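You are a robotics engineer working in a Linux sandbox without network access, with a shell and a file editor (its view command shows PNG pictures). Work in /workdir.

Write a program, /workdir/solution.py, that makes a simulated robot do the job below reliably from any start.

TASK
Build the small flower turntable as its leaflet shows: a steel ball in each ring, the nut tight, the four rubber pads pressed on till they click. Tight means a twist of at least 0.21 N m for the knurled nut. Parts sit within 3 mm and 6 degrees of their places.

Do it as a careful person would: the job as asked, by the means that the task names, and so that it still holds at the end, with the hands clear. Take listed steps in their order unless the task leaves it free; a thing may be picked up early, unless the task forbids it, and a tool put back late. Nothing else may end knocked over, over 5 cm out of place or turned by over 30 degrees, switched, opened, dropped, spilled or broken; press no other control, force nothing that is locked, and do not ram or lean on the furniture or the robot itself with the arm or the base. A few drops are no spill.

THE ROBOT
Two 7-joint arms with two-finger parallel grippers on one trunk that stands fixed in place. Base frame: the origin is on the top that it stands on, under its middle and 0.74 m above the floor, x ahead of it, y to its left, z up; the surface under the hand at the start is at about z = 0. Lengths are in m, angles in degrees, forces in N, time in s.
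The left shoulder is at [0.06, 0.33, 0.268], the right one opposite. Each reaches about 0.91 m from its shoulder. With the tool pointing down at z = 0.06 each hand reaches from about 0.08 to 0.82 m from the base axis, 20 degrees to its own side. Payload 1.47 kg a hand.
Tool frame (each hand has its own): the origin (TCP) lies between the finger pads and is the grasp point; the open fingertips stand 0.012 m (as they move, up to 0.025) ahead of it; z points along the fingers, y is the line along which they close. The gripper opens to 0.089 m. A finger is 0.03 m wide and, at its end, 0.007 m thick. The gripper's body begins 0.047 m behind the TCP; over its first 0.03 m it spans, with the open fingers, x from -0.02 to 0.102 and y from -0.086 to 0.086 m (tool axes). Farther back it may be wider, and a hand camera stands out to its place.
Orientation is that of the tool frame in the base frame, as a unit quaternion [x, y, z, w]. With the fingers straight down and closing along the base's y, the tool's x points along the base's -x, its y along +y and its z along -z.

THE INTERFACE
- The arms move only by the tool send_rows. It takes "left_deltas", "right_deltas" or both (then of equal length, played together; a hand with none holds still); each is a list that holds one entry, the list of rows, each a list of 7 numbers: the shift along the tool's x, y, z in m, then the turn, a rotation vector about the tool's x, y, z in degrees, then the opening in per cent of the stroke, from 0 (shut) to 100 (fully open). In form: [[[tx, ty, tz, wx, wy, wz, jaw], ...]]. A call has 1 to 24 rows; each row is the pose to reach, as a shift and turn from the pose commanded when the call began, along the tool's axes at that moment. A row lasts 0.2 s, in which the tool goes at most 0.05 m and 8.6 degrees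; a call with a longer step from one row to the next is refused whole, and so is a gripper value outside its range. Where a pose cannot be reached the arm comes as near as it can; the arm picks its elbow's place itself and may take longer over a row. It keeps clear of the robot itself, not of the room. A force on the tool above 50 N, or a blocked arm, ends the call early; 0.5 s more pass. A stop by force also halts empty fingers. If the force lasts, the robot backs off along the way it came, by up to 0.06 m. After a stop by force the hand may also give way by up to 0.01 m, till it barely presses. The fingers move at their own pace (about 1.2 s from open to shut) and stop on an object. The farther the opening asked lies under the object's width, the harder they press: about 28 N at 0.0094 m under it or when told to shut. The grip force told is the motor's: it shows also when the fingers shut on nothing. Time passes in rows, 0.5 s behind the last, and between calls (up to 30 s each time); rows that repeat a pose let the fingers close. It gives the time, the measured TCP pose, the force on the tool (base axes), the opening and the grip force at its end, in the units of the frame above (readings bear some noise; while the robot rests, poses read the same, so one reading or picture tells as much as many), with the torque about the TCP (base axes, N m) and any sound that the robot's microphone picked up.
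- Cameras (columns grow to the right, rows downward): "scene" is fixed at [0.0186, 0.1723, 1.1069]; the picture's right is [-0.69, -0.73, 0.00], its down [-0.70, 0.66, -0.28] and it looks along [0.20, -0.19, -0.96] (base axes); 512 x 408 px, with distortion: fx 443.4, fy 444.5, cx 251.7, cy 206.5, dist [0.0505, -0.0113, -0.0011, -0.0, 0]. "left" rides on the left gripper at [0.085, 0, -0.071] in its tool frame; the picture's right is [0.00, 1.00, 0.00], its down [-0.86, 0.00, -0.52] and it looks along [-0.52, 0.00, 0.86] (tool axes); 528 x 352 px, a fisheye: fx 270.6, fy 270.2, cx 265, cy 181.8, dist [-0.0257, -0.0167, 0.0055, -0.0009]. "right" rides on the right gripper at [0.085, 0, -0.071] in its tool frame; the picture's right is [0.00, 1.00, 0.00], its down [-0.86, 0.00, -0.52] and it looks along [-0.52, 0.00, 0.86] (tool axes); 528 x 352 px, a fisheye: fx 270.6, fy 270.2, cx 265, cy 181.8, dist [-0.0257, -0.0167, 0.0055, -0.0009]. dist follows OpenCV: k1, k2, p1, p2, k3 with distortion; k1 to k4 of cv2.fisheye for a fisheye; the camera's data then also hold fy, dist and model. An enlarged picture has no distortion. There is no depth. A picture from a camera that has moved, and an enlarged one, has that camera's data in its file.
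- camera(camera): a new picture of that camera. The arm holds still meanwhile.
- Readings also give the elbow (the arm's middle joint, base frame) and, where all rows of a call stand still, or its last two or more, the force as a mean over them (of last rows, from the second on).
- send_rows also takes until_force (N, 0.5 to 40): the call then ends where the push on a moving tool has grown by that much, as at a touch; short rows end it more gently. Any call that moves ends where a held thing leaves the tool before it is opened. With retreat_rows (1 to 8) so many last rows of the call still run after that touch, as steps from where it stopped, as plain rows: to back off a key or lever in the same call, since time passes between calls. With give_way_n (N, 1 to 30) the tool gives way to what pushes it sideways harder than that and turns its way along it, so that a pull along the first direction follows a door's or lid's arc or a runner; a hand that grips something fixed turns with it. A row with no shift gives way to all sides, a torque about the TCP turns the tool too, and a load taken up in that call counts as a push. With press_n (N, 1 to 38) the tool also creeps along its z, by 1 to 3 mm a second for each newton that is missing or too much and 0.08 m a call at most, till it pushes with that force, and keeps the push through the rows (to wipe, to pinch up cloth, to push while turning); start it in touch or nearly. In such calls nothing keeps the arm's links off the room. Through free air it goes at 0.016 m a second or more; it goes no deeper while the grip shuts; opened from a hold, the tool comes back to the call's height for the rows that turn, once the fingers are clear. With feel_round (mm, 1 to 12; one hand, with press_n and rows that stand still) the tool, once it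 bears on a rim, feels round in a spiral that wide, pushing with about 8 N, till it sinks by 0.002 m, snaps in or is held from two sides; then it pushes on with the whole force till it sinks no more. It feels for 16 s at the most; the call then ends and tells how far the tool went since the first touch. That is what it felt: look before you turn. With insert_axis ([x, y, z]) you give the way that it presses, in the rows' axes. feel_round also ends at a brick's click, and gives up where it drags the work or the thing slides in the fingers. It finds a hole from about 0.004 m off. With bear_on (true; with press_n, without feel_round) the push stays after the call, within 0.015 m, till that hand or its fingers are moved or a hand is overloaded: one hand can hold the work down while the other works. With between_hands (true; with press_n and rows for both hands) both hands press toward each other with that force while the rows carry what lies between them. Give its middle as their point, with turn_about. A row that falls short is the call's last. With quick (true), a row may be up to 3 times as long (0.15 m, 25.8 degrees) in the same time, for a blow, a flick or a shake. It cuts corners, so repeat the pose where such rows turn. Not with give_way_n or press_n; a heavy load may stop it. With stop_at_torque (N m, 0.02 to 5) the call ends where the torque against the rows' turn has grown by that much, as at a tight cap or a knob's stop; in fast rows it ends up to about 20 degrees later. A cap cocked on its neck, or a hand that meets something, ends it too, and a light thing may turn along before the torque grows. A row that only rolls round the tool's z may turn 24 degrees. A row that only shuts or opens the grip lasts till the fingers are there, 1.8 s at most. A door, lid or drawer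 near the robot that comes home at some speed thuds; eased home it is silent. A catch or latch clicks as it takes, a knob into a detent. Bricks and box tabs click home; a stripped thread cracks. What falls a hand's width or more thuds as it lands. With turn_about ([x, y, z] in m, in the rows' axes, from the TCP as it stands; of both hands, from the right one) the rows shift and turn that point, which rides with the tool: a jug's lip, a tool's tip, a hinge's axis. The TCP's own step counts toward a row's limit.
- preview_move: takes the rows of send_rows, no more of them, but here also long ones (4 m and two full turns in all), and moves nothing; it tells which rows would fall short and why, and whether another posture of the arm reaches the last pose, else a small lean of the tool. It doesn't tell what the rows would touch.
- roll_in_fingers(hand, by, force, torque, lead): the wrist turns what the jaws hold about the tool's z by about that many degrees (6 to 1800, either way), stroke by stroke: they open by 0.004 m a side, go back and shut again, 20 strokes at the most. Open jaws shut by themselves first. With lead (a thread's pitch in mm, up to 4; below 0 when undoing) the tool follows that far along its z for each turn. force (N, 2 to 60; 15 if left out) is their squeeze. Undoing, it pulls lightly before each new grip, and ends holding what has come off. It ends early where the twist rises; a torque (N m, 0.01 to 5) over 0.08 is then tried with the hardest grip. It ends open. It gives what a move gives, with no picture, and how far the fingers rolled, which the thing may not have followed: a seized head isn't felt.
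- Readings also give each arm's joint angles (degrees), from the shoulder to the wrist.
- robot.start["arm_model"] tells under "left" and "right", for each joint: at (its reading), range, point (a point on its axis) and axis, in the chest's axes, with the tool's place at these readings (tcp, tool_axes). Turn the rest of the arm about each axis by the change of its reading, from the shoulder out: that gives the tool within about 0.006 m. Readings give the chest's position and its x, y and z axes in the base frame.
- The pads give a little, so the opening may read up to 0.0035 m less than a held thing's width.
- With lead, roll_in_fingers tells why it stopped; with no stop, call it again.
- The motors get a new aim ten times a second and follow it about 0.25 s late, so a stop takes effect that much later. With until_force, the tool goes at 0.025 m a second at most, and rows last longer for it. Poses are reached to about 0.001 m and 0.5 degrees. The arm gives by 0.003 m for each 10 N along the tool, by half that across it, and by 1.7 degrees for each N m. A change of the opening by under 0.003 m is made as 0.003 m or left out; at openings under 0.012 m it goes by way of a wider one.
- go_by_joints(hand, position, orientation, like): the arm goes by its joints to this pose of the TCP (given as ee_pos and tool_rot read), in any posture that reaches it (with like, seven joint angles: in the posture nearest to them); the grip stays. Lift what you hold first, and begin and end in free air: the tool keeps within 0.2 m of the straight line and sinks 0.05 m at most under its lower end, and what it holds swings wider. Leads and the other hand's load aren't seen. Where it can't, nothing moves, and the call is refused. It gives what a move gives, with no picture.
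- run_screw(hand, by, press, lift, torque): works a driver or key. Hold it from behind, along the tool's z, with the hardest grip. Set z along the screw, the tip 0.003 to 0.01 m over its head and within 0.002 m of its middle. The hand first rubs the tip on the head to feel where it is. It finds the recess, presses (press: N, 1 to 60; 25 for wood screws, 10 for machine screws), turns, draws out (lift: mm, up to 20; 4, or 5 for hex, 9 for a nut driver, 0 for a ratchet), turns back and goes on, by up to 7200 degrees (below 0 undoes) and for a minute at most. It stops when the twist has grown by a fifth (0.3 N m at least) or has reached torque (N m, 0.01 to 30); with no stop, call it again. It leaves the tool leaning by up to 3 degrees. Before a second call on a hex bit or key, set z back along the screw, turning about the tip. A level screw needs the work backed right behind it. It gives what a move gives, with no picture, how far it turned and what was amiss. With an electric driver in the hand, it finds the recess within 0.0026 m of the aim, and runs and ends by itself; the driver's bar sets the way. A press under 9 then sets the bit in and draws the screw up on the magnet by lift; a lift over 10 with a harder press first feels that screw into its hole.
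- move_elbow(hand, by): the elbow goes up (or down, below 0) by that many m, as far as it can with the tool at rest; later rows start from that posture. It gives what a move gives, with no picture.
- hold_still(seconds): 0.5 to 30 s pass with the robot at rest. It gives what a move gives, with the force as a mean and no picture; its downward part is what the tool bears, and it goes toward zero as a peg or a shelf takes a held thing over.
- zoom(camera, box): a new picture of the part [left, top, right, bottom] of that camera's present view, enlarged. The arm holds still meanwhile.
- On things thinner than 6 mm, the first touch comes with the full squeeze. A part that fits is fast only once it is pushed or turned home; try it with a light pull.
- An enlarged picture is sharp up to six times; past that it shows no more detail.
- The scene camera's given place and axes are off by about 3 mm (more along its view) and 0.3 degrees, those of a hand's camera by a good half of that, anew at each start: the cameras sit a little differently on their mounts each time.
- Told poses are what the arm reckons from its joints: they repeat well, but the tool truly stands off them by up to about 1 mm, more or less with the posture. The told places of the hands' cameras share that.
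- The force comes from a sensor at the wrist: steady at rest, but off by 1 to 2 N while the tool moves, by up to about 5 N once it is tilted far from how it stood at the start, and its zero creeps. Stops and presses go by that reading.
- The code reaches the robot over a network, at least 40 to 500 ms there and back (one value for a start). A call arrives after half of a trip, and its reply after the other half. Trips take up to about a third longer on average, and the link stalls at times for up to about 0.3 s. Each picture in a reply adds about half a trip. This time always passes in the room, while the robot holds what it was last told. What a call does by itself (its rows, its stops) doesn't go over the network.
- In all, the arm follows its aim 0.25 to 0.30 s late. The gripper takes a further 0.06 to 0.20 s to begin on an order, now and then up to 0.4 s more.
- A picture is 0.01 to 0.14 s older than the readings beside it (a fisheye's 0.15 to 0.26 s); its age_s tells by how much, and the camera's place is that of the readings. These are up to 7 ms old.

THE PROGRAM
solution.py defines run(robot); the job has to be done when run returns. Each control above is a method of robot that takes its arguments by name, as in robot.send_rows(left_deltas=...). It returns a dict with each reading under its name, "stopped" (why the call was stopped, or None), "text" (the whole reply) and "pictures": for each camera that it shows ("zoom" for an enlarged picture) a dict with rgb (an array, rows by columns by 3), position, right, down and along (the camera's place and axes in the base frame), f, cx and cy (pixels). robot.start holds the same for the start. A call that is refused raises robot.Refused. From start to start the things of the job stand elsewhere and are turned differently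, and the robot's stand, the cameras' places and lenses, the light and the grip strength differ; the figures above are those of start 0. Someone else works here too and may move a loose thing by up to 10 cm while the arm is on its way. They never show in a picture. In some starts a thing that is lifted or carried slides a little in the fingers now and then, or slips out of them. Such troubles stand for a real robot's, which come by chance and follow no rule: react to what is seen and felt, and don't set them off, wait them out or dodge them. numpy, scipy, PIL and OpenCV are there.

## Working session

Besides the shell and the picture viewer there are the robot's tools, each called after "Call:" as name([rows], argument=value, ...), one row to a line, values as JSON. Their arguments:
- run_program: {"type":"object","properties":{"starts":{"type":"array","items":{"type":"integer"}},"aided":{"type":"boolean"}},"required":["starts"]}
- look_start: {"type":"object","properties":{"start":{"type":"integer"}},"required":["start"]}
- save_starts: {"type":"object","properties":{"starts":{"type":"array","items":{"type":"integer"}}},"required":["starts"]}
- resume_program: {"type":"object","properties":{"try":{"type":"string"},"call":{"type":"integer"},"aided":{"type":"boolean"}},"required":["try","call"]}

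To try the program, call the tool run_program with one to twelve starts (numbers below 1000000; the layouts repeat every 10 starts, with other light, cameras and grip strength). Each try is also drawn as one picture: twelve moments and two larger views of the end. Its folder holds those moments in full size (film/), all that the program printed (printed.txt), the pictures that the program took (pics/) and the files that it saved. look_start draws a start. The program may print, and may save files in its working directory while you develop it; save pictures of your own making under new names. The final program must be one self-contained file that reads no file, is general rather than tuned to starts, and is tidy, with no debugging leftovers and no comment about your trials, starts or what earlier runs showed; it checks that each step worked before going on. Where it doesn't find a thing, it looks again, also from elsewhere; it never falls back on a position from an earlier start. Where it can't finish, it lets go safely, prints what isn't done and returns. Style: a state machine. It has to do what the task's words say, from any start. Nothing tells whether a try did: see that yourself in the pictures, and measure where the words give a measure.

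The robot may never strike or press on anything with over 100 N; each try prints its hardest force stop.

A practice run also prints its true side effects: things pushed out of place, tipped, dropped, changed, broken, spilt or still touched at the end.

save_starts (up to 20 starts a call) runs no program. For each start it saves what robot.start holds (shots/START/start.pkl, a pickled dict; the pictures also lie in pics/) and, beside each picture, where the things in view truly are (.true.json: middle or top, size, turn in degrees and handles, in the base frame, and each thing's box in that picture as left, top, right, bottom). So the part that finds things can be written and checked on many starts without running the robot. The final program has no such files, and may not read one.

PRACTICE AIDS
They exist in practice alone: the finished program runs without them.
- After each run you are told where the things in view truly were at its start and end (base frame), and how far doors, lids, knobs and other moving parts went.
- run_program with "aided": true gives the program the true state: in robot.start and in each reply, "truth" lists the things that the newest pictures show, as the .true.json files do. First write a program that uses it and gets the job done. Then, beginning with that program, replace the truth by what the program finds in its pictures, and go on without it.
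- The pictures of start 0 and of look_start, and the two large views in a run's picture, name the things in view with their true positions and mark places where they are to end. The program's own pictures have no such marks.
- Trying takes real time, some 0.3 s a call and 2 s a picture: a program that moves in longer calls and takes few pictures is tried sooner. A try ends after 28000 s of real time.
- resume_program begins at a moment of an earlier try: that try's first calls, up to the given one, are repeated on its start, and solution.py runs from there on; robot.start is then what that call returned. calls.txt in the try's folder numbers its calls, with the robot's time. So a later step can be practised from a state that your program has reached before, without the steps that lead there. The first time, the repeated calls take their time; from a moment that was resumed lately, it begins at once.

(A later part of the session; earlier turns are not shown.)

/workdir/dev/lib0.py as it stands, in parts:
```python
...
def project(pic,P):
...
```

```bash
cd /workdir && cat dev/lib0.py dev/fit0.py
```

```text
import numpy as np, cv2, pickle
from scipy.spatial.transform import Rotation as Rot
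DOWN = Rot.from_quat([0,1,0,0])
def tool(yaw=0, pitch=0):
    return Rot.from_euler('z', yaw, degrees=True)*Rot.from_euler('y', -pitch, degrees=True)*DOWN
class H:
    def __init__(s, robot, name):
        s.r=robot; s.n=name; s.upd(robot.start); s.jaw=100
    def upd(s, rep):
        s.rep=rep
        s.p=np.array(rep[s.n+'_ee_pos']); s.R=Rot.from_quat(rep[s.n+'_tool_rot'])
        s.gap=rep[s.n+'_finger_gap']; s.f=np.array(rep[s.n+'_ft_force'])
        return rep
    def go(s, p, R=None, jaw=None, step=0.04, **kw):
        R = s.R if R is None else R
        if jaw is not None: s.jaw=jaw
        while True:
            d=s.R.inv().apply(np.array(p)-s.p); w=(s.R.inv()*R).as_rotvec(degrees=True)
            n=max(1,int(np.ceil(max(np.linalg.norm(d)/step,np.linalg.norm(w)/8))))
            rows=[[*map(float,d*k/n),*map(float,w*k/n),s.jaw] for k in range(1,min(n,24)+1)]
            rep=s.upd(s.r.send_rows(**{s.n+'_deltas':[rows]},**kw))
            if n<=24 or rep['stopped']: return rep
def save(pic,name):
    cv2.imwrite(name+'.png',pic['rgb'][:,:,::-1])
    pickle.dump(pic,open(name+'.pkl','wb'))
def project(pic,P):
    P=np.atleast_2d(P)-pic['position']
    c=np.stack([P@pic['right'],P@pic['down'],P@pic['along']],1)
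    x,y=c[:,0]/c[:,2],c[:,1]/c[:,2]
    m=pic.get('model')
    if m=='fisheye':
        r=np.hypot(c[:,0],c[:,1]);th=np.arctan2(r,c[:,2]);k=pic['dist']
        td=th*(1+k[0]*th**2+k[1]*th**4+k[2]*th**6+k[3]*th**8)
        x,y=c[:,0]*td/np.maximum(r,1e-9),c[:,1]*td/np.maximum(r,1e-9)
    elif m=='radial':
        k=pic['dist'];r2=x*x+y*y;g=1+k[0]*r2+k[1]*r2**2+k[4]*r2**3
        x,y=x*g+2*k[2]*x*y+k[3]*(r2+2*x*x),y*g+k[2]*(r2+2*y*y)+2*k[3]*x*y
    return np.stack([pic['cx']+pic['f']*x,pic['cy']+pic.get('fy',pic['f'])*y],1)
def zoom_at(robot,cam,pic,P,half,name=None):
    u,v=project(pic,P)[0]
    u=np.clip(u,half,528-half);v=np.clip(v,half,352-half)
    rep=robot.zoom(camera=cam,box=[int(u-half),int(v-half),int(u+half),int(v+half)])
    z=rep['pictures']['zoom']
    if name: save(z,name)
    return z
import re
def pv(h,*targets,jaw=None):
    rows=[]
    for p,R in targets:
        d=h.R.inv().apply(np.array(p)-h.p); w=(h.R.inv()*R).as_rotvec(degrees=True)
        rows.append([*map(float,d),*map(float,w),h.jaw if jaw is None else jaw])
    try:
        return h.r.preview_move(**{h.n+'_deltas':[rows]})['text']
    except h.r.Refused as e:
        return 'REFUSED '+str(e)
def lean(R,direction,ang):
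    a=np.radians(direction)
    return Rot.from_rotvec(np.radians(ang)*np.array([-np.sin(a),np.cos(a),0]))*R
def short(t):
    m=re.search(r'\(row (\d+): (.*?); short by ([\d.]+) m and ([\d.]+)',t)
    return (int(m[1]),m[2][:40],float(m[3]),float(m[4])) if m else t[:60]
class Kin:
    def __init__(s,start,name):
        m=start['arm_model'][name]; s.name=name
        s.at=np.array(m['at']); s.rng=np.array(m['range']); s.pt=np.array(m['point'])+start['chest position']
        s.ax=np.array(m['axis']); s.ax/=np.linalg.norm(s.ax,axis=1)[:,None]
        s.tcp=np.array(m['tcp'])+start['chest position']; s.T=Rot.from_matrix(np.array(m['tool_axes']).T).as_matrix()
        s.sg=1 if name=='right' else -1
    def fk(s,q):
        M=np.eye(3);t=np.zeros(3);P=[];A=[]
        for i in range(7):
            p=M@s.pt[i]+t;a=M@s.ax[i];P.append(p);A.append(a)
            Q=cv2.Rodrigues(a*np.radians(q[i]-s.at[i]))[0]
            M=Q@M;t=Q@(t-p)+p
        return M@s.tcp+t,M@s.T,np.array(P),np.array(A)
    def ik(s,p,R,sw=0):
        R=R.as_matrix(); d=np.array(p)-s.pt[0]; az=np.degrees(np.arctan2(d[1],d[0]))
        yaw=np.degrees(np.arctan2(-R[0,1],R[1,1]))
        q=np.array([s.sg*az,0,0,125,0,55,(s.sg*(az-yaw))%360-180.]); q[0]+=sw; q[2]-=sw
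        for it in range(80):
            c,T,P,A=s.fk(q)
            e=np.r_[p-c,0.3*cv2.Rodrigues(R@T.T)[0].ravel()]
            if np.linalg.norm(e)<1e-4: break
            J=np.r_[np.cross(A,c-P).T,0.3*A.T]; J[:,2]=0
            dq=J.T@np.linalg.solve(J@J.T+1e-4*np.eye(6),e)
            q+=np.degrees(dq*min(1,0.3/np.abs(dq).max()))
        return q,np.linalg.norm(e)
def jump(h,p,R,sw=0):
    if not hasattr(h,'k'): h.k=Kin(h.r.start,h.n)
    q,e=h.k.ik(np.array(p),R,sw)
    try:
        rep=h.upd(h.r.go_by_joints(hand=h.n,position=[float(v) for v in p],orientation=[float(v) for v in R.as_quat()],like=[float(v) for v in q]))
    except h.r.Refused as ex:
        print('refused',np.round(q),ex); return None
    return rep
CAM=np.array([0.085,0,-0.071])
def campose(P,dist,yaw,obl,off=0):
    # camera sees P at 'obl' degrees from vertical, 'off' degrees below its optical axis
    R=tool(yaw,obl-off-31.2)
    a=np.radians(31.2+off)
    d=R.apply([-np.sin(a),0,np.cos(a)])
    return np.array(P)-dist*d-R.apply(CAM),R
def zoom_r(robot,cam,pic,P,r,name=None):
    d=np.linalg.norm(np.array(P)-pic['position'])
    return zoom_at(robot,cam,pic,P,min(175,max(44,int(pic['f']*r/d))),name)
def touch(h,x,y,z0):
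    h.go([x,y,z0+0.025+0.012],jaw=0); h.go(h.p); h.go(h.p); p0=h.p.copy(); f0=h.f.copy()
    rep=h.go(h.p-[0,0,0.02],until_force=2,step=0.002)
    print('touch',x,y,'z',h.p[2],h.f-f0,h.gap,rep['stopped'])
    h.go([x,y,0.12])
import numpy as np, cv2, pickle
from scipy.optimize import least_squares
from scipy.spatial.transform import Rotation as Rot
from scipy.ndimage import gaussian_filter1d
from lib0 import project
np.set_printoptions(precision=3,suppress=True,linewidth=170)
def corr(pic,c):
    A=np.stack([pic['right'],pic['down'],pic['along']],1)
    A=Rot.from_matrix(A).as_matrix()
    A2=A@cv2.Rodrigues(np.array(c[3:6],float))[0]
    q=dict(pic);q['position']=pic['position']+A@c[:3];q['right'],q['down'],q['along']=A2.T
    return q
def circle(c,r,n=90,a0=0,a1=360):
    a=np.radians(np.linspace(a0,a1,n,endpoint=False))
    return np.array(c)+r*np.stack([np.cos(a),np.sin(a),0*a],1),np.stack([-np.sin(a),np.cos(a),0*a],1)
def cat(*L): return np.concatenate([l[0] for l in L]),np.concatenate([l[1] for l in L])
def edges(pic,P,T,W):
    uv=project(pic,P);t=project(pic,P+1e-4*T)-uv;t/=np.linalg.norm(t,axis=1)[:,None];n=np.stack([t[:,1],-t[:,0]],1)
    s=np.arange(-W-3,W+3.01,0.5)
    g=uv[:,None]+n[:,None]*s[None,:,None]
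    im=pic['rgb'].astype(np.float32)
    pr=sum(cv2.remap(im,(g[...,0]+k*t[:,:1]).astype('f4'),(g[...,1]+k*t[:,1:]).astype('f4'),cv2.INTER_LINEAR,borderMode=cv2.BORDER_REPLICATE) for k in(-1,0,1))/3
    d=np.linalg.norm(gaussian_filter1d(pr,1.5,axis=1,order=1),axis=2)
    i=6+np.argmax(d[:,6:-6],1);r=np.arange(len(i));a,b,c=d[r,i-1],d[r,i],d[r,i+1]
    o=s[i]+0.5*np.clip(0.5*(a-c)/np.minimum(a-2*b+c,-1e-6),-1,1)
    ok=(b>=a)&(b>=c)&(b>1.5)&(uv.min(1)>3)&(uv.max(1)<524)
    return uv+n*o[:,None],n,ok
def fit(pics,model,x0,Ws=(12,6,3,2,2),cal=None):
    x=np.array(x0,float)
    for W in Ws:
        def cam(p,x): return corr(p,x[:6] if cal is None else cal)
        E=[edges(cam(p,x),*model(x,p),W) for p in pics]
        def res(x): return np.concatenate([((project(cam(p,x),model(x,p)[0])-e[0])*e[1]).sum(1)[e[2]] for p,e in zip(pics,E)])
        r=least_squares(res,x,loss='cauchy',f_scale=max(0.3,W/6),x_scale=1e-3);x=r.x
    print('n',len(r.fun),'med',np.median(abs(r.fun)))
    return x
def draw(pic,P,name,k=2):
    im=cv2.resize(pic['rgb'][:,:,::-1],None,fx=k,fy=k,interpolation=cv2.INTER_CUBIC)
    for u,v in project(pic,P): cv2.circle(im,(int(((u+.5)*k-.5)*16),int(((v+.5)*k-.5)*16)),16,(0,0,255),-1,cv2.LINE_AA,4)
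    cv2.imwrite(name,im)
def ortho(pic,c,half,res):
    n=int(2*half/res);g=(np.arange(n)-(n-1)/2)*res
    X,Y=np.meshgrid(g,-g);P=np.stack([X+c[0],Y+c[1],X*0+c[2]],-1)
    uv=project(pic,P.reshape(-1,3)).reshape(n,n,2).astype('f4')
    return cv2.remap(pic['rgb'],uv[...,0],uv[...,1],cv2.INTER_CUBIC)
```

```bash
cd /workdir && cat dev/exp1.py dev/exp2.py dev/exp3.py dev/exp5.py dev/mont.py
```

```text
def tip(g):
    y=0.035465-(0.089-g)/2
    return 0.0115+np.sqrt(0.055**2-y*y)-0.042039
def J(g): return float(np.clip((g+0.0)/0.089*100,0,100))
def show(tag,h):
    r=h.rep; extra={k:v for k,v in r.items() if not any(w in k for w in ('left_','right_','chest','text','pictures','joints allow'))}
    print(tag,np.round(h.p,4),'gap',h.gap,'F',h.f,'M',r[h.n+'_moment'],'gf',r[h.n+'_gripper_force'],{k:str(v)[:150] for k,v in extra.items() if v is not None and not k.startswith('stopped in')})
def snap(h,name,P=None,r=0.035):
    pic=h.r.camera(camera=h.n)['pictures'][h.n]
    zoom_r(h.r,h.n,pic,h.p+h.R.apply([0,0,0.02]) if P is None else P,r,name)
def still(h,n=1,jaw=None,**kw):
    if jaw is not None: h.jaw=jaw
    return h.upd(h.r.send_rows(**{h.n+'_deltas':[[[0,0,0,0,0,0,h.jaw]]*n]},**kw))
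def down(h,d,F,step=0.004):
    n=int(np.ceil(d/step)); return h.upd(h.r.send_rows(**{h.n+'_deltas':[[[0,0,d*k/n,0,0,0,h.jaw] for k in range(1,n+1)]]},until_force=F))
def pick(h,name,xy,yaw,w,floor,lift,op=0.012):
    Q=tool(yaw); h.go([*h.p[:2],max(h.p[2],0.13)]); h.go([*xy,0.13],Q,jaw=J(w+op))
    z=floor+tip(w+op); h.go([*xy,z+0.008],Q); h.go([*xy,z+0.008],Q); down(h,0.012,2,0.002); show(name+' touch',h)
    h.go(h.p+[0,0,lift+tip(w)-tip(w+op)]); still(h,jaw=J(w-0.0105)); show(name+' grip',h)
    z=h.p[2]; h.go([*h.p[:2],0.12],step=0.02); show(name+' lift',h); snap(h,name+'_held')
    return z
def put(h,name,xy,zg,zrim,zseat,w,yaw=None):
    Q=h.R if yaw is None else tool(yaw)
    h.go([*xy,0.12],Q,step=0.03); h.go([*xy,zg+zrim+0.004],Q); h.go([*xy,zg+zrim+0.004],Q); snap(h,name+'_over')
    down(h,0.004+zrim-zseat+0.002,3,0.003); show(name+f' down (rim {zg+zrim:.4f} seat {zg+zseat:.4f})',h)
    if h.p[2]>zg+zseat+0.002:
        still(h,2,press_n=8,feel_round=4); show(name+' felt',h); print(h.rep['text'].split('\n')[-1])
def release(h,name,w):
    still(h,jaw=J(w+0.008)); h.go([*h.p[:2],0.12]); snap(h,name+'_done',B,0.1)
B=np.array([0.289,-0.042,0.02])
def run(robot):
    L=H(robot,'left'); R=H(robot,'right')
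    jump(L,[0.30,0.33,0.30],tool(90)); jump(R,[0.33,-0.2,0.2],tool(-40))
    z=pick(R,'bush',[.431,-.156],-20,.018,0,.012); put(R,'bush',B[:2],z,.069,.02,.018); release(R,'bush',.018)
    z=pick(R,'cage',[.289,-.255],-87,.034,.006,.0004,0.008); put(R,'cage',B[:2],z,.049,.02,.034); release(R,'cage',.034)
    balls=[(0.259, -0.452), (0.294, -0.429), (0.329, -0.406), (0.364, -0.383), (0.282, -0.487), (0.317, -0.464), (0.352, -0.441), (0.387, -0.418)]
    for i,b in enumerate(balls):
        z=pick(R,f'ball{i}',b,-56,.016,.014,.0008,.008)
        a=np.radians(-87+45*i); xy=B[:2]+.06*np.array([np.cos(a),np.sin(a)])
        R.go([*xy,.12]); R.go([*xy,z+.02]); R.go([*xy,z+.02]); down(R,.01,2,.002); show('ball down',R); still(R,jaw=J(.024)); R.go([*xy,.12])
    snap(R,'balls_done',B,.1)
    jump(R,[0.30,-0.36,0.30],tool(-90))
    z=pick(L,'disc',[.275,.192],107,.036,0,.002,.014); put(L,'disc',B[:2],z,.049,.036,.036); release(L,'disc',.036)
    jump(L,[0.30,0.33,0.30],tool(90))
    z=pick(R,'washer',[.417,-.215],-20,.028,0,.001); put(R,'washer',B[:2],z,.069,.049,.028); release(R,'washer',.028)
    z=pick(R,'nut',[.462,-.284],-20,.030,0,.001); put(R,'nut',B[:2],z,.069,.066,.030); snap(R,'nut_on')
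def run(robot):
    L=H(robot,'left'); R=H(robot,'right'); R.jaw=J(0.0195)
    for i in range(4):
        rep=R.upd(robot.roll_in_fingers(hand='right',by=1080,force=15,torque=0.3,lead=1.25))
        show('roll',R); print([l for l in rep['text'].split('\n') if not l.startswith(('left','right_','chest'))], R.rep['right_joint angles'])
        snap(R,f'roll{i}')
        if 'twist' in rep['text'] : break
    R.jaw=J(0.042)
    R.go([*R.p[:2],0.15]); snap(R,'nut_done',B,0.1)
    jump(R,[0.30,-0.36,0.30],tool(-90))
    for i,b in enumerate([(0.459, 0.096),(0.521, 0.179)]):
        z=pick(L,f'pad{i}',b,15,.024,0,.008)
        a=np.radians(-73+45+90*i); xy=B[:2]+.066*np.array([np.cos(a),np.sin(a)])
        L.go([*xy,.12]); L.go([*xy,z+.063]); L.go([*xy,z+.063]); snap(L,f'pad{i}_over')
        print('rim',z+.059,'seat',z+.048)
        down(L,.018,3,.002); show('pad down',L)
        for F in ((8,14,20,28) if i==0 else (30,)):
            still(L,5,press_n=F); show(f'press {F}',L)
        snap(L,f'pad{i}_on')
        still(L,jaw=J(.036)); L.go([*xy,.12]); snap(L,f'pad{i}_done',B,.1)
def truth(rep,name): return [t for t in rep.get('truth',[]) if t['name']==name]
def run(robot):
    L=H(robot,'left'); R=H(robot,'right')
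    T0=robot.start['truth']; known={}
    def see(h):
        rep=robot.camera(camera=h.n)
        for t in rep['truth']:
            L0=known.setdefault(t['name'],[])
            if not any(np.linalg.norm(np.subtract(t['centre'],u))<0.002 for u in L0):
                L0.append(t['centre']); 
                if t['name'] in ('brass bush','ball cage','plywood disc','thick washer','knurled nut','green spindle base','ball block','rubber pad') and len(L0)>(4 if 'pad' in t['name'] else 1): h.gap>0.0 and t['centre'][2]<0.02 and print('   new place',h.rep['time'],t['name'],t['centre'],t['tilt'])
        return rep
    for t in T0: known.setdefault(t['name'],[]).append(t['centre'])
    jump(L,[0.30,0.33,0.30],tool(90)); jump(R,[0.33,-0.2,0.2],tool(-40))
    def chk(h,tag):
        if h.rep['stopped'] and 'changed by' not in h.rep['stopped']: print('   STOP',tag,h.rep['time'],h.p,h.gap,h.rep['stopped'][:160],h.rep.get('heard')); return True
    def job(h,name,tag,yaw,w,floor,lift,op,dest,zseat):
        c=[t for t in T0 if t['name']==name][int(tag[-1]) if tag[-1].isdigit() else 0]
        xy=np.array(c['centre'][:2]); Q=tool(yaw(c)); h.go([*h.p[:2],max(h.p[2],0.13)]); h.go([*xy,0.13],Q,jaw=J(w+op))
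        z=floor+tip(w+op)
        for zz in (0.13,z+0.035):
            h.go([*xy,zz],Q)
            C=truth(see(h),name)
            if not C: print(tag,'not seen'); return
            c=min(C,key=lambda t:np.linalg.norm(t['centre'][:2]-xy))
            if np.linalg.norm(c['centre'][:2]-xy)>0.003: print(tag,'MOVED at',zz,xy,c['centre']); xy=np.array(c['centre'][:2]); Q=tool(yaw(c)); h.go([*h.p[:2],.13]); h.go([*xy,.13],Q); h.go([*xy,zz],Q)
        h.go([*xy,z+0.008],Q); down(h,0.012,3,0.002)
        h.go(h.p+[0,0,lift+tip(w)-tip(w+op)]); still(h,jaw=J(w-0.0105)); z=h.p[2]; t0=h.rep['time']; g0=h.gap
        def rel():
            C=truth(see(h),name)
            if not C: return None
            c=min(C,key=lambda t:np.linalg.norm(t['centre']-h.p)); return [*np.round(1000*h.R.inv().apply(c['centre']-h.p)).astype(int).tolist(),c['tilt']]
        out=[rel()]
        for p in ([*h.p[:2],0.12],[*dest,0.12]):
            h.go(p,step=0.03)
            if chk(h,tag):
                snap(h,tag+'_lost'); still(h,10); print('   ',rel()); return
            out.append(rel())
        if None in out or np.abs(np.subtract(out[0],out[-1])).max()>1: print(tag,'SLID',t0,out,g0,h.gap); snap(h,tag+'_slid')
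        h.go([*dest,z+0.073 if 'ball' not in tag else z+.03]); chk(h,tag); down(h,0.075-zseat if 'ball' not in tag else .02,3,.004); chk(h,tag)
        if 'ball' not in tag and h.p[2]>z+zseat+0.002: still(h,2,press_n=8,feel_round=4); print(tag,'felt',round(h.p[2]-z-zseat,4))
        still(h,jaw=J(w+0.008)); h.go([*h.p[:2],0.12])
    B=np.array(truth(robot.start,'green spindle base')[0]['centre'][:2])
    job(R,'brass bush','bush',lambda c:-25,.018,0,.012,.012,B,.02)
    job(R,'ball cage','cage',lambda c:c['yaw'],.034,.006,.0004,.008,B,.02)
    for i in range(8):
        C=truth(see(R),'ball cage'); y=C[0]['yaw'] if C else y
        a=np.radians(y+45*i)
        job(R,'steel ball',f'ball{i}',lambda c:-70,.016,.014,.0008,.008,B+.06*np.array([np.cos(a),np.sin(a)]),.015)
    jump(R,[0.30,-0.36,0.30],tool(-90))
    job(L,'plywood disc','disc',lambda c:c['yaw']+180,.036,0,.002,.014,B,.036)
    jump(L,[0.30,0.33,0.30],tool(90))
    job(R,'thick washer','washer',lambda c:-25,.028,0,.001,.012,B,.049)
    job(R,'knurled nut','nut',lambda c:-25,.030,0,.001,.012,B,.064)
    print('end')
def run(robot):
    L=H(robot,'left'); R=H(robot,'right')
    for h in (L,R): h.sg=1 if h is R else -1
    def park(h): jump(h,[0.30,-0.33*h.sg,0.52],tool(-90*h.sg))
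    for h in (L,R):
        if h.p[2]<0.42: h.go([*h.p[:2],0.42])
    park(R); park(L)
    for h in (R,L):
        for cy,pitch in ((0.0,-15),(0.25,-5)):
            Q=tool(-90*h.sg,pitch); p=np.array([0.33,-cy*h.sg,0.42])-Q.apply(CAM)
            jump(h,p,Q); still(h,2)
            for b in ([20,0,284,264],[244,0,508,264]): robot.zoom(camera=h.n,box=b)
        park(h)
import sys
from PIL import Image, ImageDraw
import numpy as np
def mont(files,out,cols=3,gain=1.0,size=528):
    rows=(len(files)+cols-1)//cols
    ims=[Image.open(f).convert('RGB') for f in files]
    ims=[im.resize((size,int(im.height*size/im.width))) for im in ims]
    h=max(im.height for im in ims)
    W=Image.new('RGB',(size*cols,h*rows))
    for i,(f,im) in enumerate(zip(files,ims)):
        if gain!=1: im=Image.fromarray((255*(np.array(im)/255.)**(1/gain)).astype('uint8'))
        ImageDraw.Draw(im).text((3,3),f.split('/')[-1],fill=(255,255,0))
        W.paste(im,(size*(i%cols),h*(i//cols)))
    W.save(out)
if __name__=='__main__':
    mont(sys.argv[5:],sys.argv[1],int(sys.argv[2]),float(sys.argv[3]),int(sys.argv[4]))
```

```bash
cd /workdir && ls runs/014_start0/pics runs/008_start0 runs/009_start6 runs/010_start6 shots/0 shots/0/pics && python3 dev/mont.py /tmp/m.png 4 1.0 440 runs/014_start0/pics/*_zoom.png && cat shots/0/pics/*scene.true.json | head -c 2500
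```

```text
runs/008_start0:
base0.pkl
base0.png
base0_0.pkl
base0_0.png
base0_1.pkl
base0_1.png
base1.pkl
base1.png
base1_0.pkl
base1_0.png
base1_1.pkl
base1_1.png
base2.pkl
base2.png
base2_0.pkl
base2_0.png
base2_1.pkl
base2_1.png
base3.pkl
base3.png
base3_0.pkl
base3_0.png
base3_1.pkl
base3_1.png
base4.pkl
base4.png
base4_0.pkl
base4_0.png
base4_1.pkl
base4_1.png
base5.pkl
base5.png
base5_0.pkl
base5_0.png
base5_1.pkl
base5_1.png
base6.pkl
base6.png
base6_0.pkl
base6_0.png
base6_1.pkl
base6_1.png
bush0.pkl
bush0.png
bush0_0.pkl
bush0_0.png
bush1.pkl
bush1.png
bush1_0.pkl
bush1_0.png
bush2.pkl
bush2.png
bush2_0.pkl
bush2_0.png
cage0.pkl
cage0.png
cage0_0.pkl
cage0_0.png
cage0_1.pkl
cage0_1.png
cage1.pkl
cage1.png
cage1_0.pkl
cage1_0.png
cage1_1.pkl
cage1_1.png
cage2.pkl
cage2.png
cage2_0.pkl
cage2_0.png
cage2_1.pkl
cage2_1.png
calls.txt
disc0.pkl
disc0.png
disc0_0.pkl
disc0_0.png
disc0_1.pkl
disc0_1.png
disc1.pkl
disc1.png
disc1_0.pkl
disc1_0.png
disc1_1.pkl
disc1_1.png
disc2.pkl
disc2.png
disc2_0.pkl
disc2_0.png
disc2_1.pkl
disc2_1.png
disc3.pkl
disc3.png
disc3_0.pkl
disc3_0.png
disc3_1.pkl
disc3_1.png
film
film.png
fing.pkl
fing.png
fing_0.pkl
fing_0.png
fing_1.pkl
fing_1.png
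fing_2.pkl
fing_2.png
fing_3.pkl
fing_3.png
nut0.pkl
nut0.png
nut0_0.pkl
nut0_0.png
nut1.pkl
nut1.png
nut1_0.pkl
nut1_0.png
nut2.pkl
nut2.png
nut2_0.pkl
nut2_0.png
pad0.pkl
pad0.png
pad0_0.pkl
pad0_0.png
pad1.pkl
pad1.png
pad1_0.pkl
pad1_0.png
pad2.pkl
pad2.png
pad2_0.pkl
pad2_0.png
pics
printed.txt
solution.py
tray0.pkl
tray0.png
tray0_0.pkl
tray0_0.png
tray0_1.pkl
tray0_1.png
tray1.pkl
tray1.png
tray1_0.pkl
tray1_0.png
tray1_1.pkl
tray1_1.png
tray2.pkl
tray2.png
tray2_0.pkl
tray2_0.png
tray2_1.pkl
tray2_1.png
washer0.pkl
washer0.png
washer0_0.pkl
washer0_0.png
washer1.pkl
washer1.png
washer1_0.pkl
washer1_0.png
washer2.pkl
washer2.png
washer2_0.pkl
washer2_0.png

runs/009_start6:
ball0_held.pkl
ball0_held.png
ball1_held.pkl
ball1_held.png
ball2_held.pkl
ball2_held.png
ball3_held.pkl
ball3_held.png
ball4_held.pkl
ball4_held.png
ball5_held.pkl
ball5_held.png
ball6_held.pkl
ball6_held.png
ball7_held.pkl
ball7_held.png
balls_done.pkl
balls_done.png
bush_done.pkl
bush_done.png
bush_held.pkl
bush_held.png
bush_over.pkl
bush_over.png
cage_done.pkl
cage_done.png
cage_held.pkl
cage_held.png
cage_over.pkl
cage_over.png
calls.txt
disc_done.pkl
disc_done.png
disc_held.pkl
disc_held.png
disc_over.pkl
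disc_over.png
film
film.png
nut_held.pkl
nut_held.png
nut_on.pkl
nut_on.png
nut_over.pkl
nut_over.png
pics
printed.txt
solution.py
washer_done.pkl
washer_done.png
washer_held.pkl
washer_held.png
washer_over.pkl
washer_over.png

runs/010_start6:
calls.txt
film
film.png
nut_done.pkl
nut_done.png
pad0_done.pkl
pad0_done.png
pad0_held.pkl
pad0_held.png
pad0_on.pkl
pad0_on.png
pad0_over.pkl
pad0_over.png
pad1_done.pkl
pad1_done.png
pad1_held.pkl
pad1_held.png
pad1_on.pkl
pad1_on.png
pad1_over.pkl
pad1_over.png
pics
printed.txt
roll0.pkl
roll0.png
roll1.pkl
roll1.png
roll2.pkl
roll2.png
solution.py

runs/014_start0/pics:
000_left.json
000_left.png
000_right.json
000_right.png
000_scene.json
000_scene.png
008_zoom.json
008_zoom.png
009_zoom.json
009_zoom.png
013_zoom.json
013_zoom.png
014_zoom.json
014_zoom.png
018_zoom.json
018_zoom.png
019_zoom.json
019_zoom.png
023_zoom.json
023_zoom.png
024_zoom.json
024_zoom.png

shots/0:
pics
start.pkl

shots/0/pics:
000_left.json
000_left.png
000_left.true.json
000_right.json
000_right.png
000_right.true.json
000_scene.json
000_scene.png
000_scene.true.json
{"time_s": 0.0, "things": [{"name": "green spindle base", "centre": [0.258, 0.118, 0.035], "size": [0.19, 0.19, 0.069], "yaw": -81.0, "tilt": 0, "foot_top_z": [0.0, 0.069], "box": [161, 215, 237, 291]}, {"name": "brass bush", "centre": [0.428, 0.004, 0.015], "size": [0.018, 0.018, 0.029], "yaw": -106.0, "tilt": 0, "foot_top_z": [0.0, 0.029], "box": [184, 171, 193, 181]}, {"name": "ball cage", "centre": [0.259, -0.103, 0.005], "size": [0.144, 0.144, 0.009], "yaw": -79.0, "tilt": 0, "foot_top_z": [0.0, 0.009], "box": [236, 169, 290, 222]}, {"name": "steel ball", "centre": [0.149, -0.256, 0.019], "size": [0.016, 0.016, 0.016], "yaw": -95.0, "tilt": 0, "foot_top_z": [0.011, 0.027], "box":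 [331, 180, 337, 187]}, {"name": "steel ball", "centre": [0.191, -0.26, 0.019], "size": [0.016, 0.016, 0.016], "yaw": -95.0, "tilt": 0, "foot_top_z": [0.011, 0.027], "box": [321, 169, 326, 175]}, {"name": "steel ball", "centre": [0.233, -0.263, 0.019], "size": [0.016, 0.016, 0.016], "yaw": -95.0, "tilt": 0, "foot_top_z": [0.011, 0.027], "box": [310, 158, 316, 163]}, {"name": "steel ball", "centre": [0.275, -0.267, 0.019], "size": [0.016, 0.016, 0.016], "yaw": -95.0, "tilt": 0, "foot_top_z": [0.011, 0.027], "box": [300, 146, 305, 152]}, {"name": "steel ball", "centre": [0.146, -0.298, 0.019], "size": [0.016, 0.016, 0.016], "yaw": -95.0, "tilt": 0, "foot_top_z": [0.011, 0.027], "box": [343, 171, 349, 177]}, {"name": "steel ball", "centre": [0.188, -0.302, 0.019], "size": [0.016, 0.016, 0.016], "yaw": -95.0, "tilt": 0, "foot_top_z": [0.011, 0.027], "box": [332, 159, 339, 166]}, {"name": "steel ball", "centre": [0.229, -0.305, 0.019], "size": [0.016, 0.016, 0.016], "yaw": -95.0, "tilt": 0, "foot_top_z": [0.011, 0.027], "box": [321, 148, 328, 154]}, {"name": "steel ball", "centre": [0.271, -0.309, 0.019], "size": [0.016, 0.016, 0.016], "yaw": -95.0, "tilt": 0, "foot_top_z": [0.011, 0.027], "box": [312, 137, 317, 143]}, {"name": "plywood disc", "centre": [0.265, 0.382, 0.012], "size": [0.19, 0.19, 0.023], "yaw": -100.0, "tilt": 0, "foot_top_z": [0.0, 0.023], "box": [104, 285, 156, 369]}, {"name": "thick washer", "centre": [0.422, -0.065, 0.004], "size": [0.028, 0.028, 0.008], "yaw": -100.0, "tilt": 0, "foot_top_z": [0.0, 0.008], "box": [205, 157, 215, 168]}, {"name": "knurled nut", "centre": [0.429, -0.149, 0.006], "size": [0.03, 0.03, 0.012], "yaw": -58.0, "tilt": 0, "foot_top_z": [0.0, 0.012], "box": [226, 134, 237, 146]}, {"name": "rubber pad", "centre": [0.402, 0.201, 0.013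], "s
```

View /tmp/m.png

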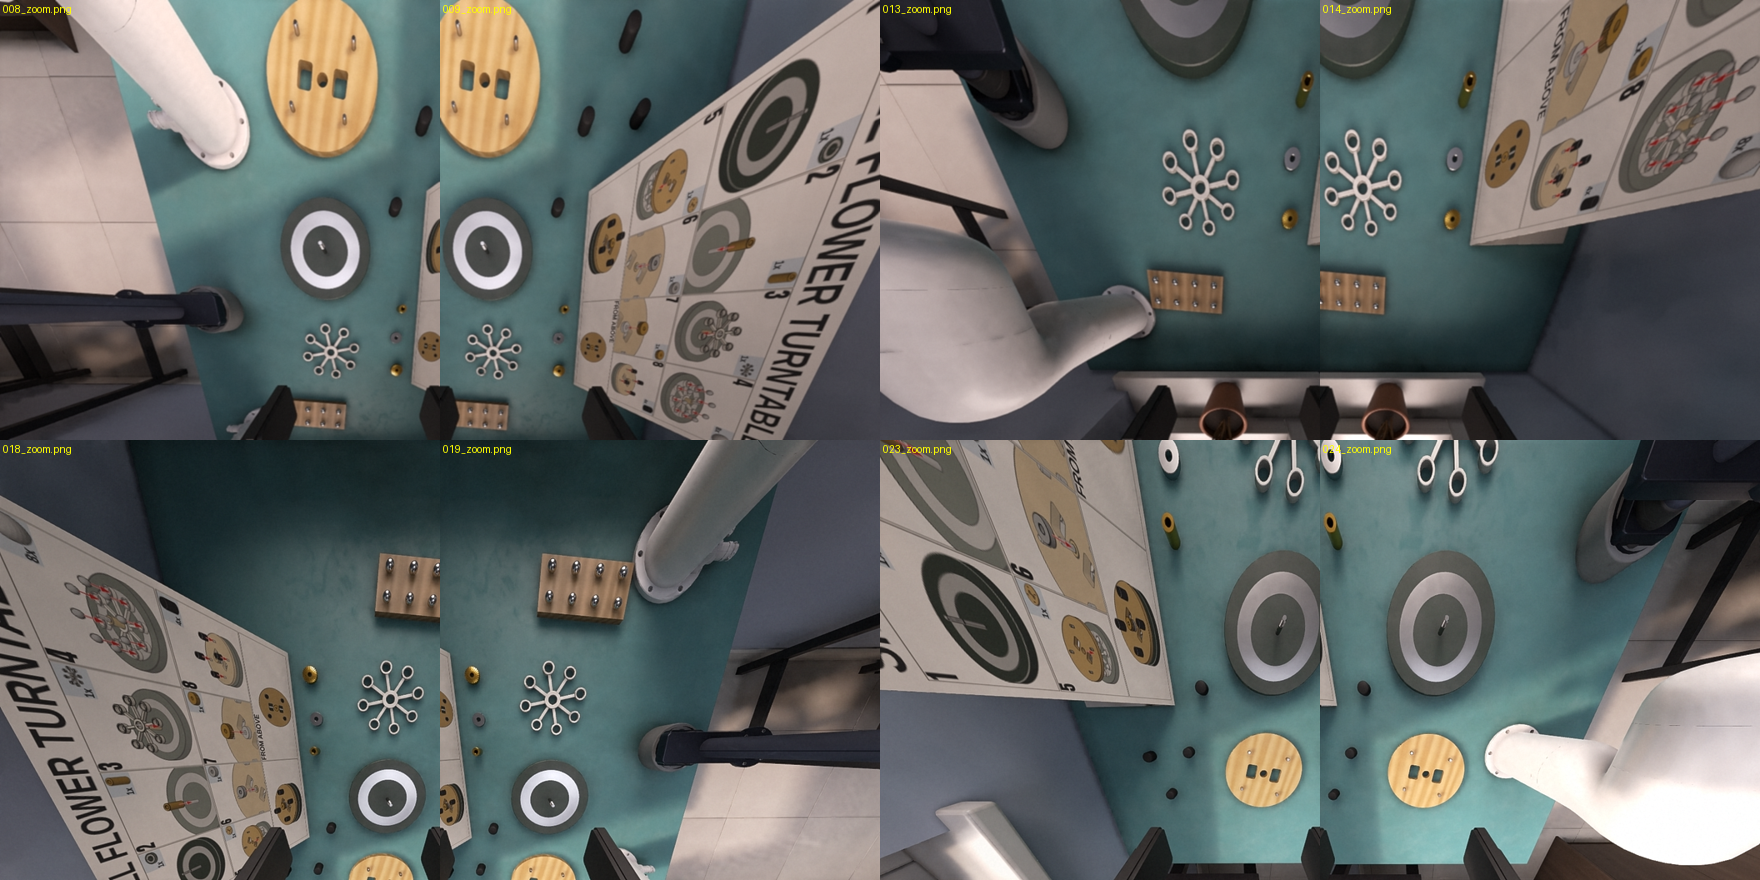

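```bash
cd /workdir && cat runs/014_start0/pics/008_zoom.json | head -c 700; echo; cat > /tmp/o.py <<'E'
import sys,json,glob,cv2,numpy as np
sys.path.insert(0,'dev')
from lib0 import project
def load(f):
    d=json.load(open(f[:-4]+'.json')); d={k:(np.array(v) if isinstance(v,list) else v) for k,v in d.items()}; d['rgb']=cv2.imread(f)[:,:,::-1].copy(); return d
rows=[]
for s in sys.argv[1:]:
    P=[load(f) for f in sorted(glob.glob(f'runs/014_start{s}/pics/*_zoom.png'))]
    res=0.0025
    X,Y=np.meshgrid(np.arange(0.0,0.7,res),np.arange(0.62,-0.62,-res))
    W=np.stack([X,Y,0*X],-1).reshape(-1,3)
    out=[]
    for i in range(0,8,2):
        im=np.zeros(X.shape+(3,),'u1')
        for p in P[i:i+2]:
            uv=project(p,W).reshape(X.shape+(2,)).astype('f4')
            o=cv2.remap(p['rgb'],uv[...,0],uv[...,1],cv2.INTER_LINEAR)
            ok=(uv.min(-1)>0)&(uv.max(-1)<527)&(((W-p['position'])@p['along']).reshape(X.shape)>0)
            im[ok]=o[ok]
        out.append(im)
    rows.append(np.hstack(out))
a=np.vstack([np.hstack(rows[i:i+2]) for i in range(0,len(rows),2)])
cv2.imwrite('/tmp/m.png',cv2.resize(a[:,:,::-1],None,fx=0.85,fy=0.85,interpolation=cv2.INTER_AREA))
E
python3 /tmp/o.py 1 2 3 4 9 15
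```

```text
{"position": [0.329, -0.0004, 0.4198], "right": [1.0, 0.002, 0.0009], "down": [0.0016, -0.9611, 0.2762], "along": [0.0014, -0.2762, -0.9611], "f": 200.6, "cx": 430.0, "cy": 430.0, "age_s": 0.212}
```

View /tmp/m.png

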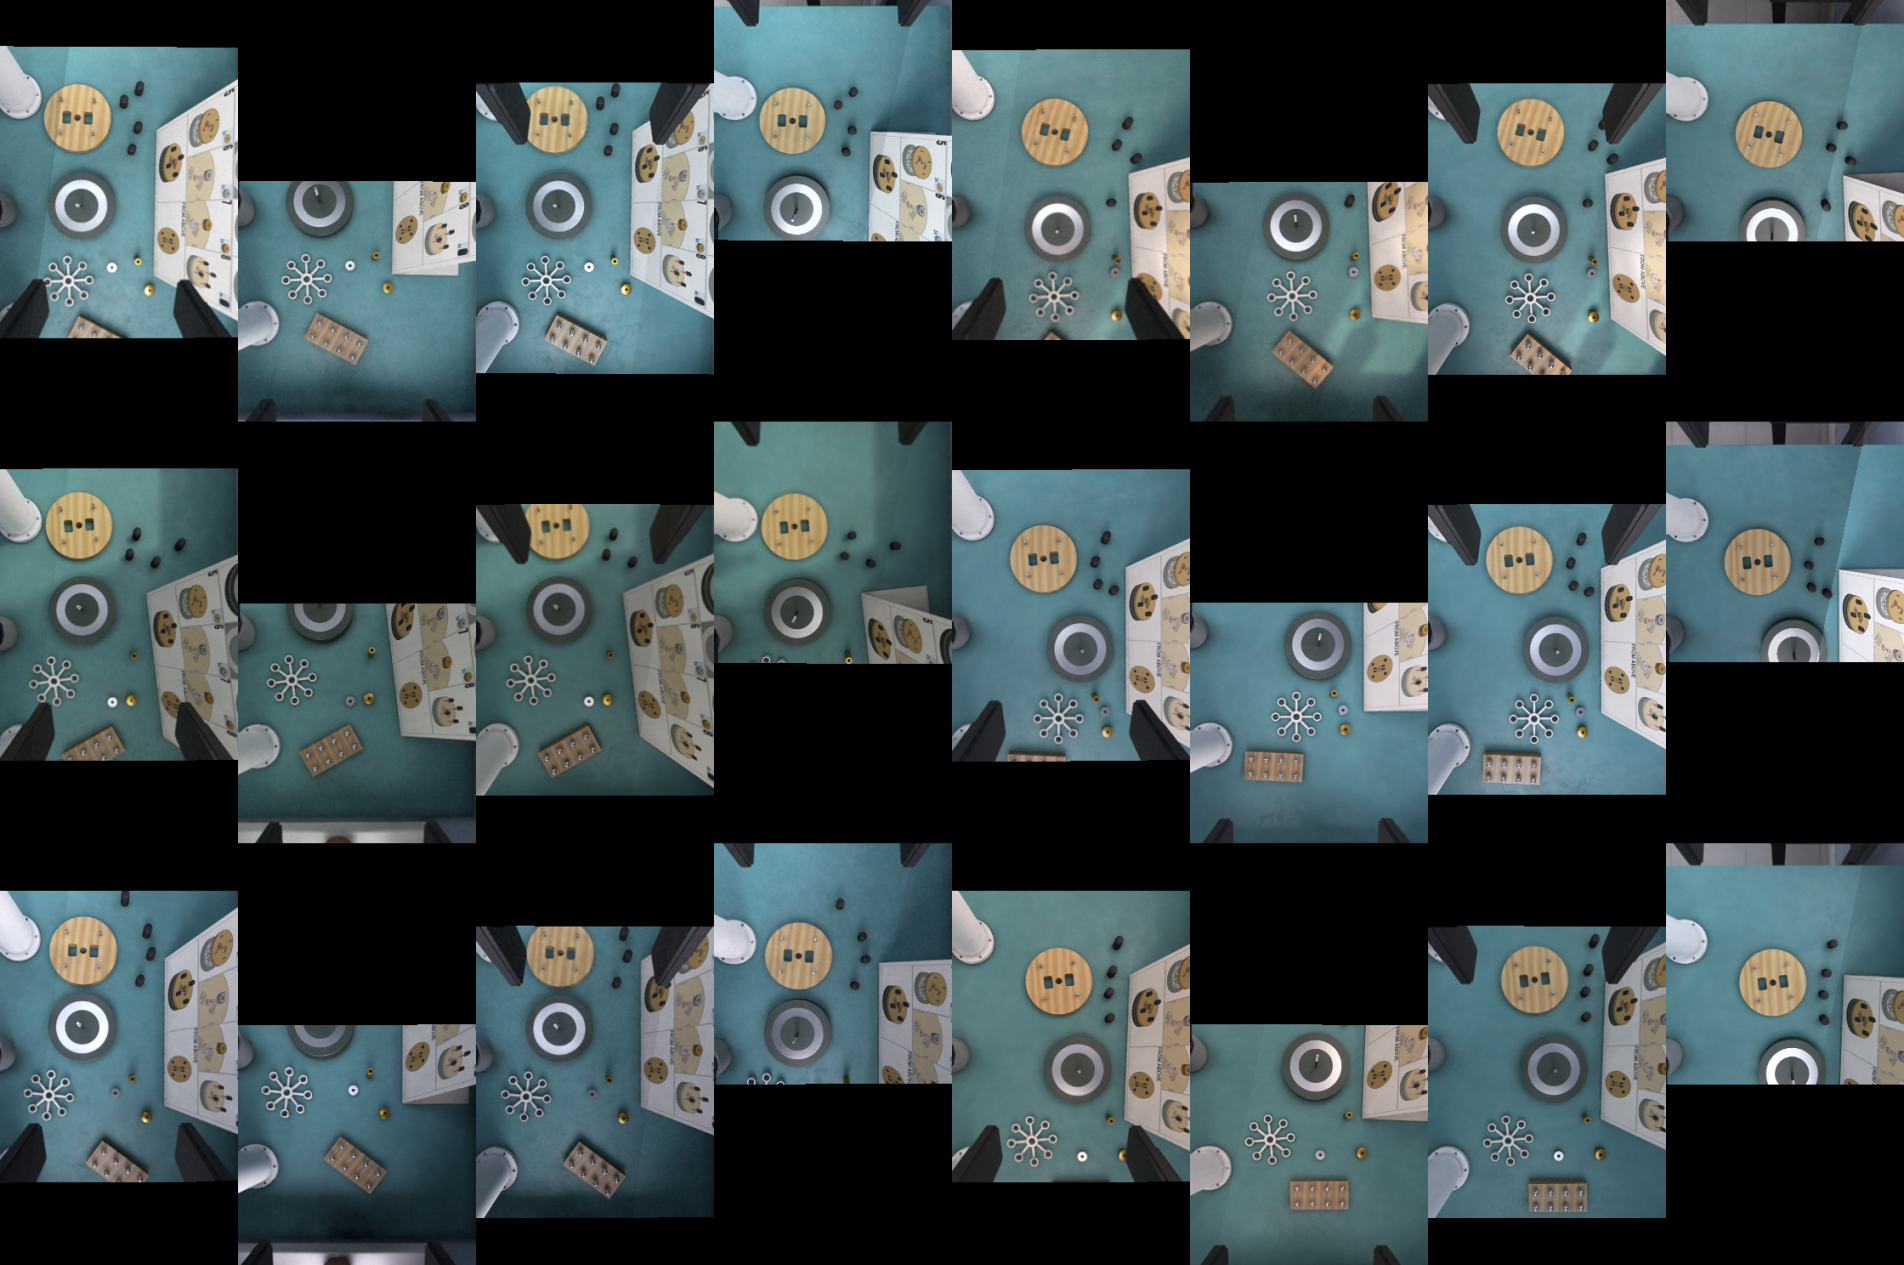

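```bash
cd /workdir && A=runs/008_start0; B=runs/009_start6; C=runs/010_start6; python3 dev/mont.py /tmp/m.png 6 1.2 320 $A/bush0_0.png $A/bush1_0.png $A/washer1_0.png $A/nut1_0.png $A/pad1_0.png $A/tray1_0.png $A/tray1_1.png $A/cage1_0.png $A/disc1_0.png $A/base1_0.png $A/fing.png $A/fing_1.png $B/bush_held.png $B/cage_held.png $B/ball1_held.png $B/balls_done.png $B/disc_held.png $B/disc_over.png $B/washer_over.png $B/nut_over.png $C/nut_done.png $C/pad0_over.png $C/pad0_on.png $C/pad1_done.png
```

```text
(no output)
```

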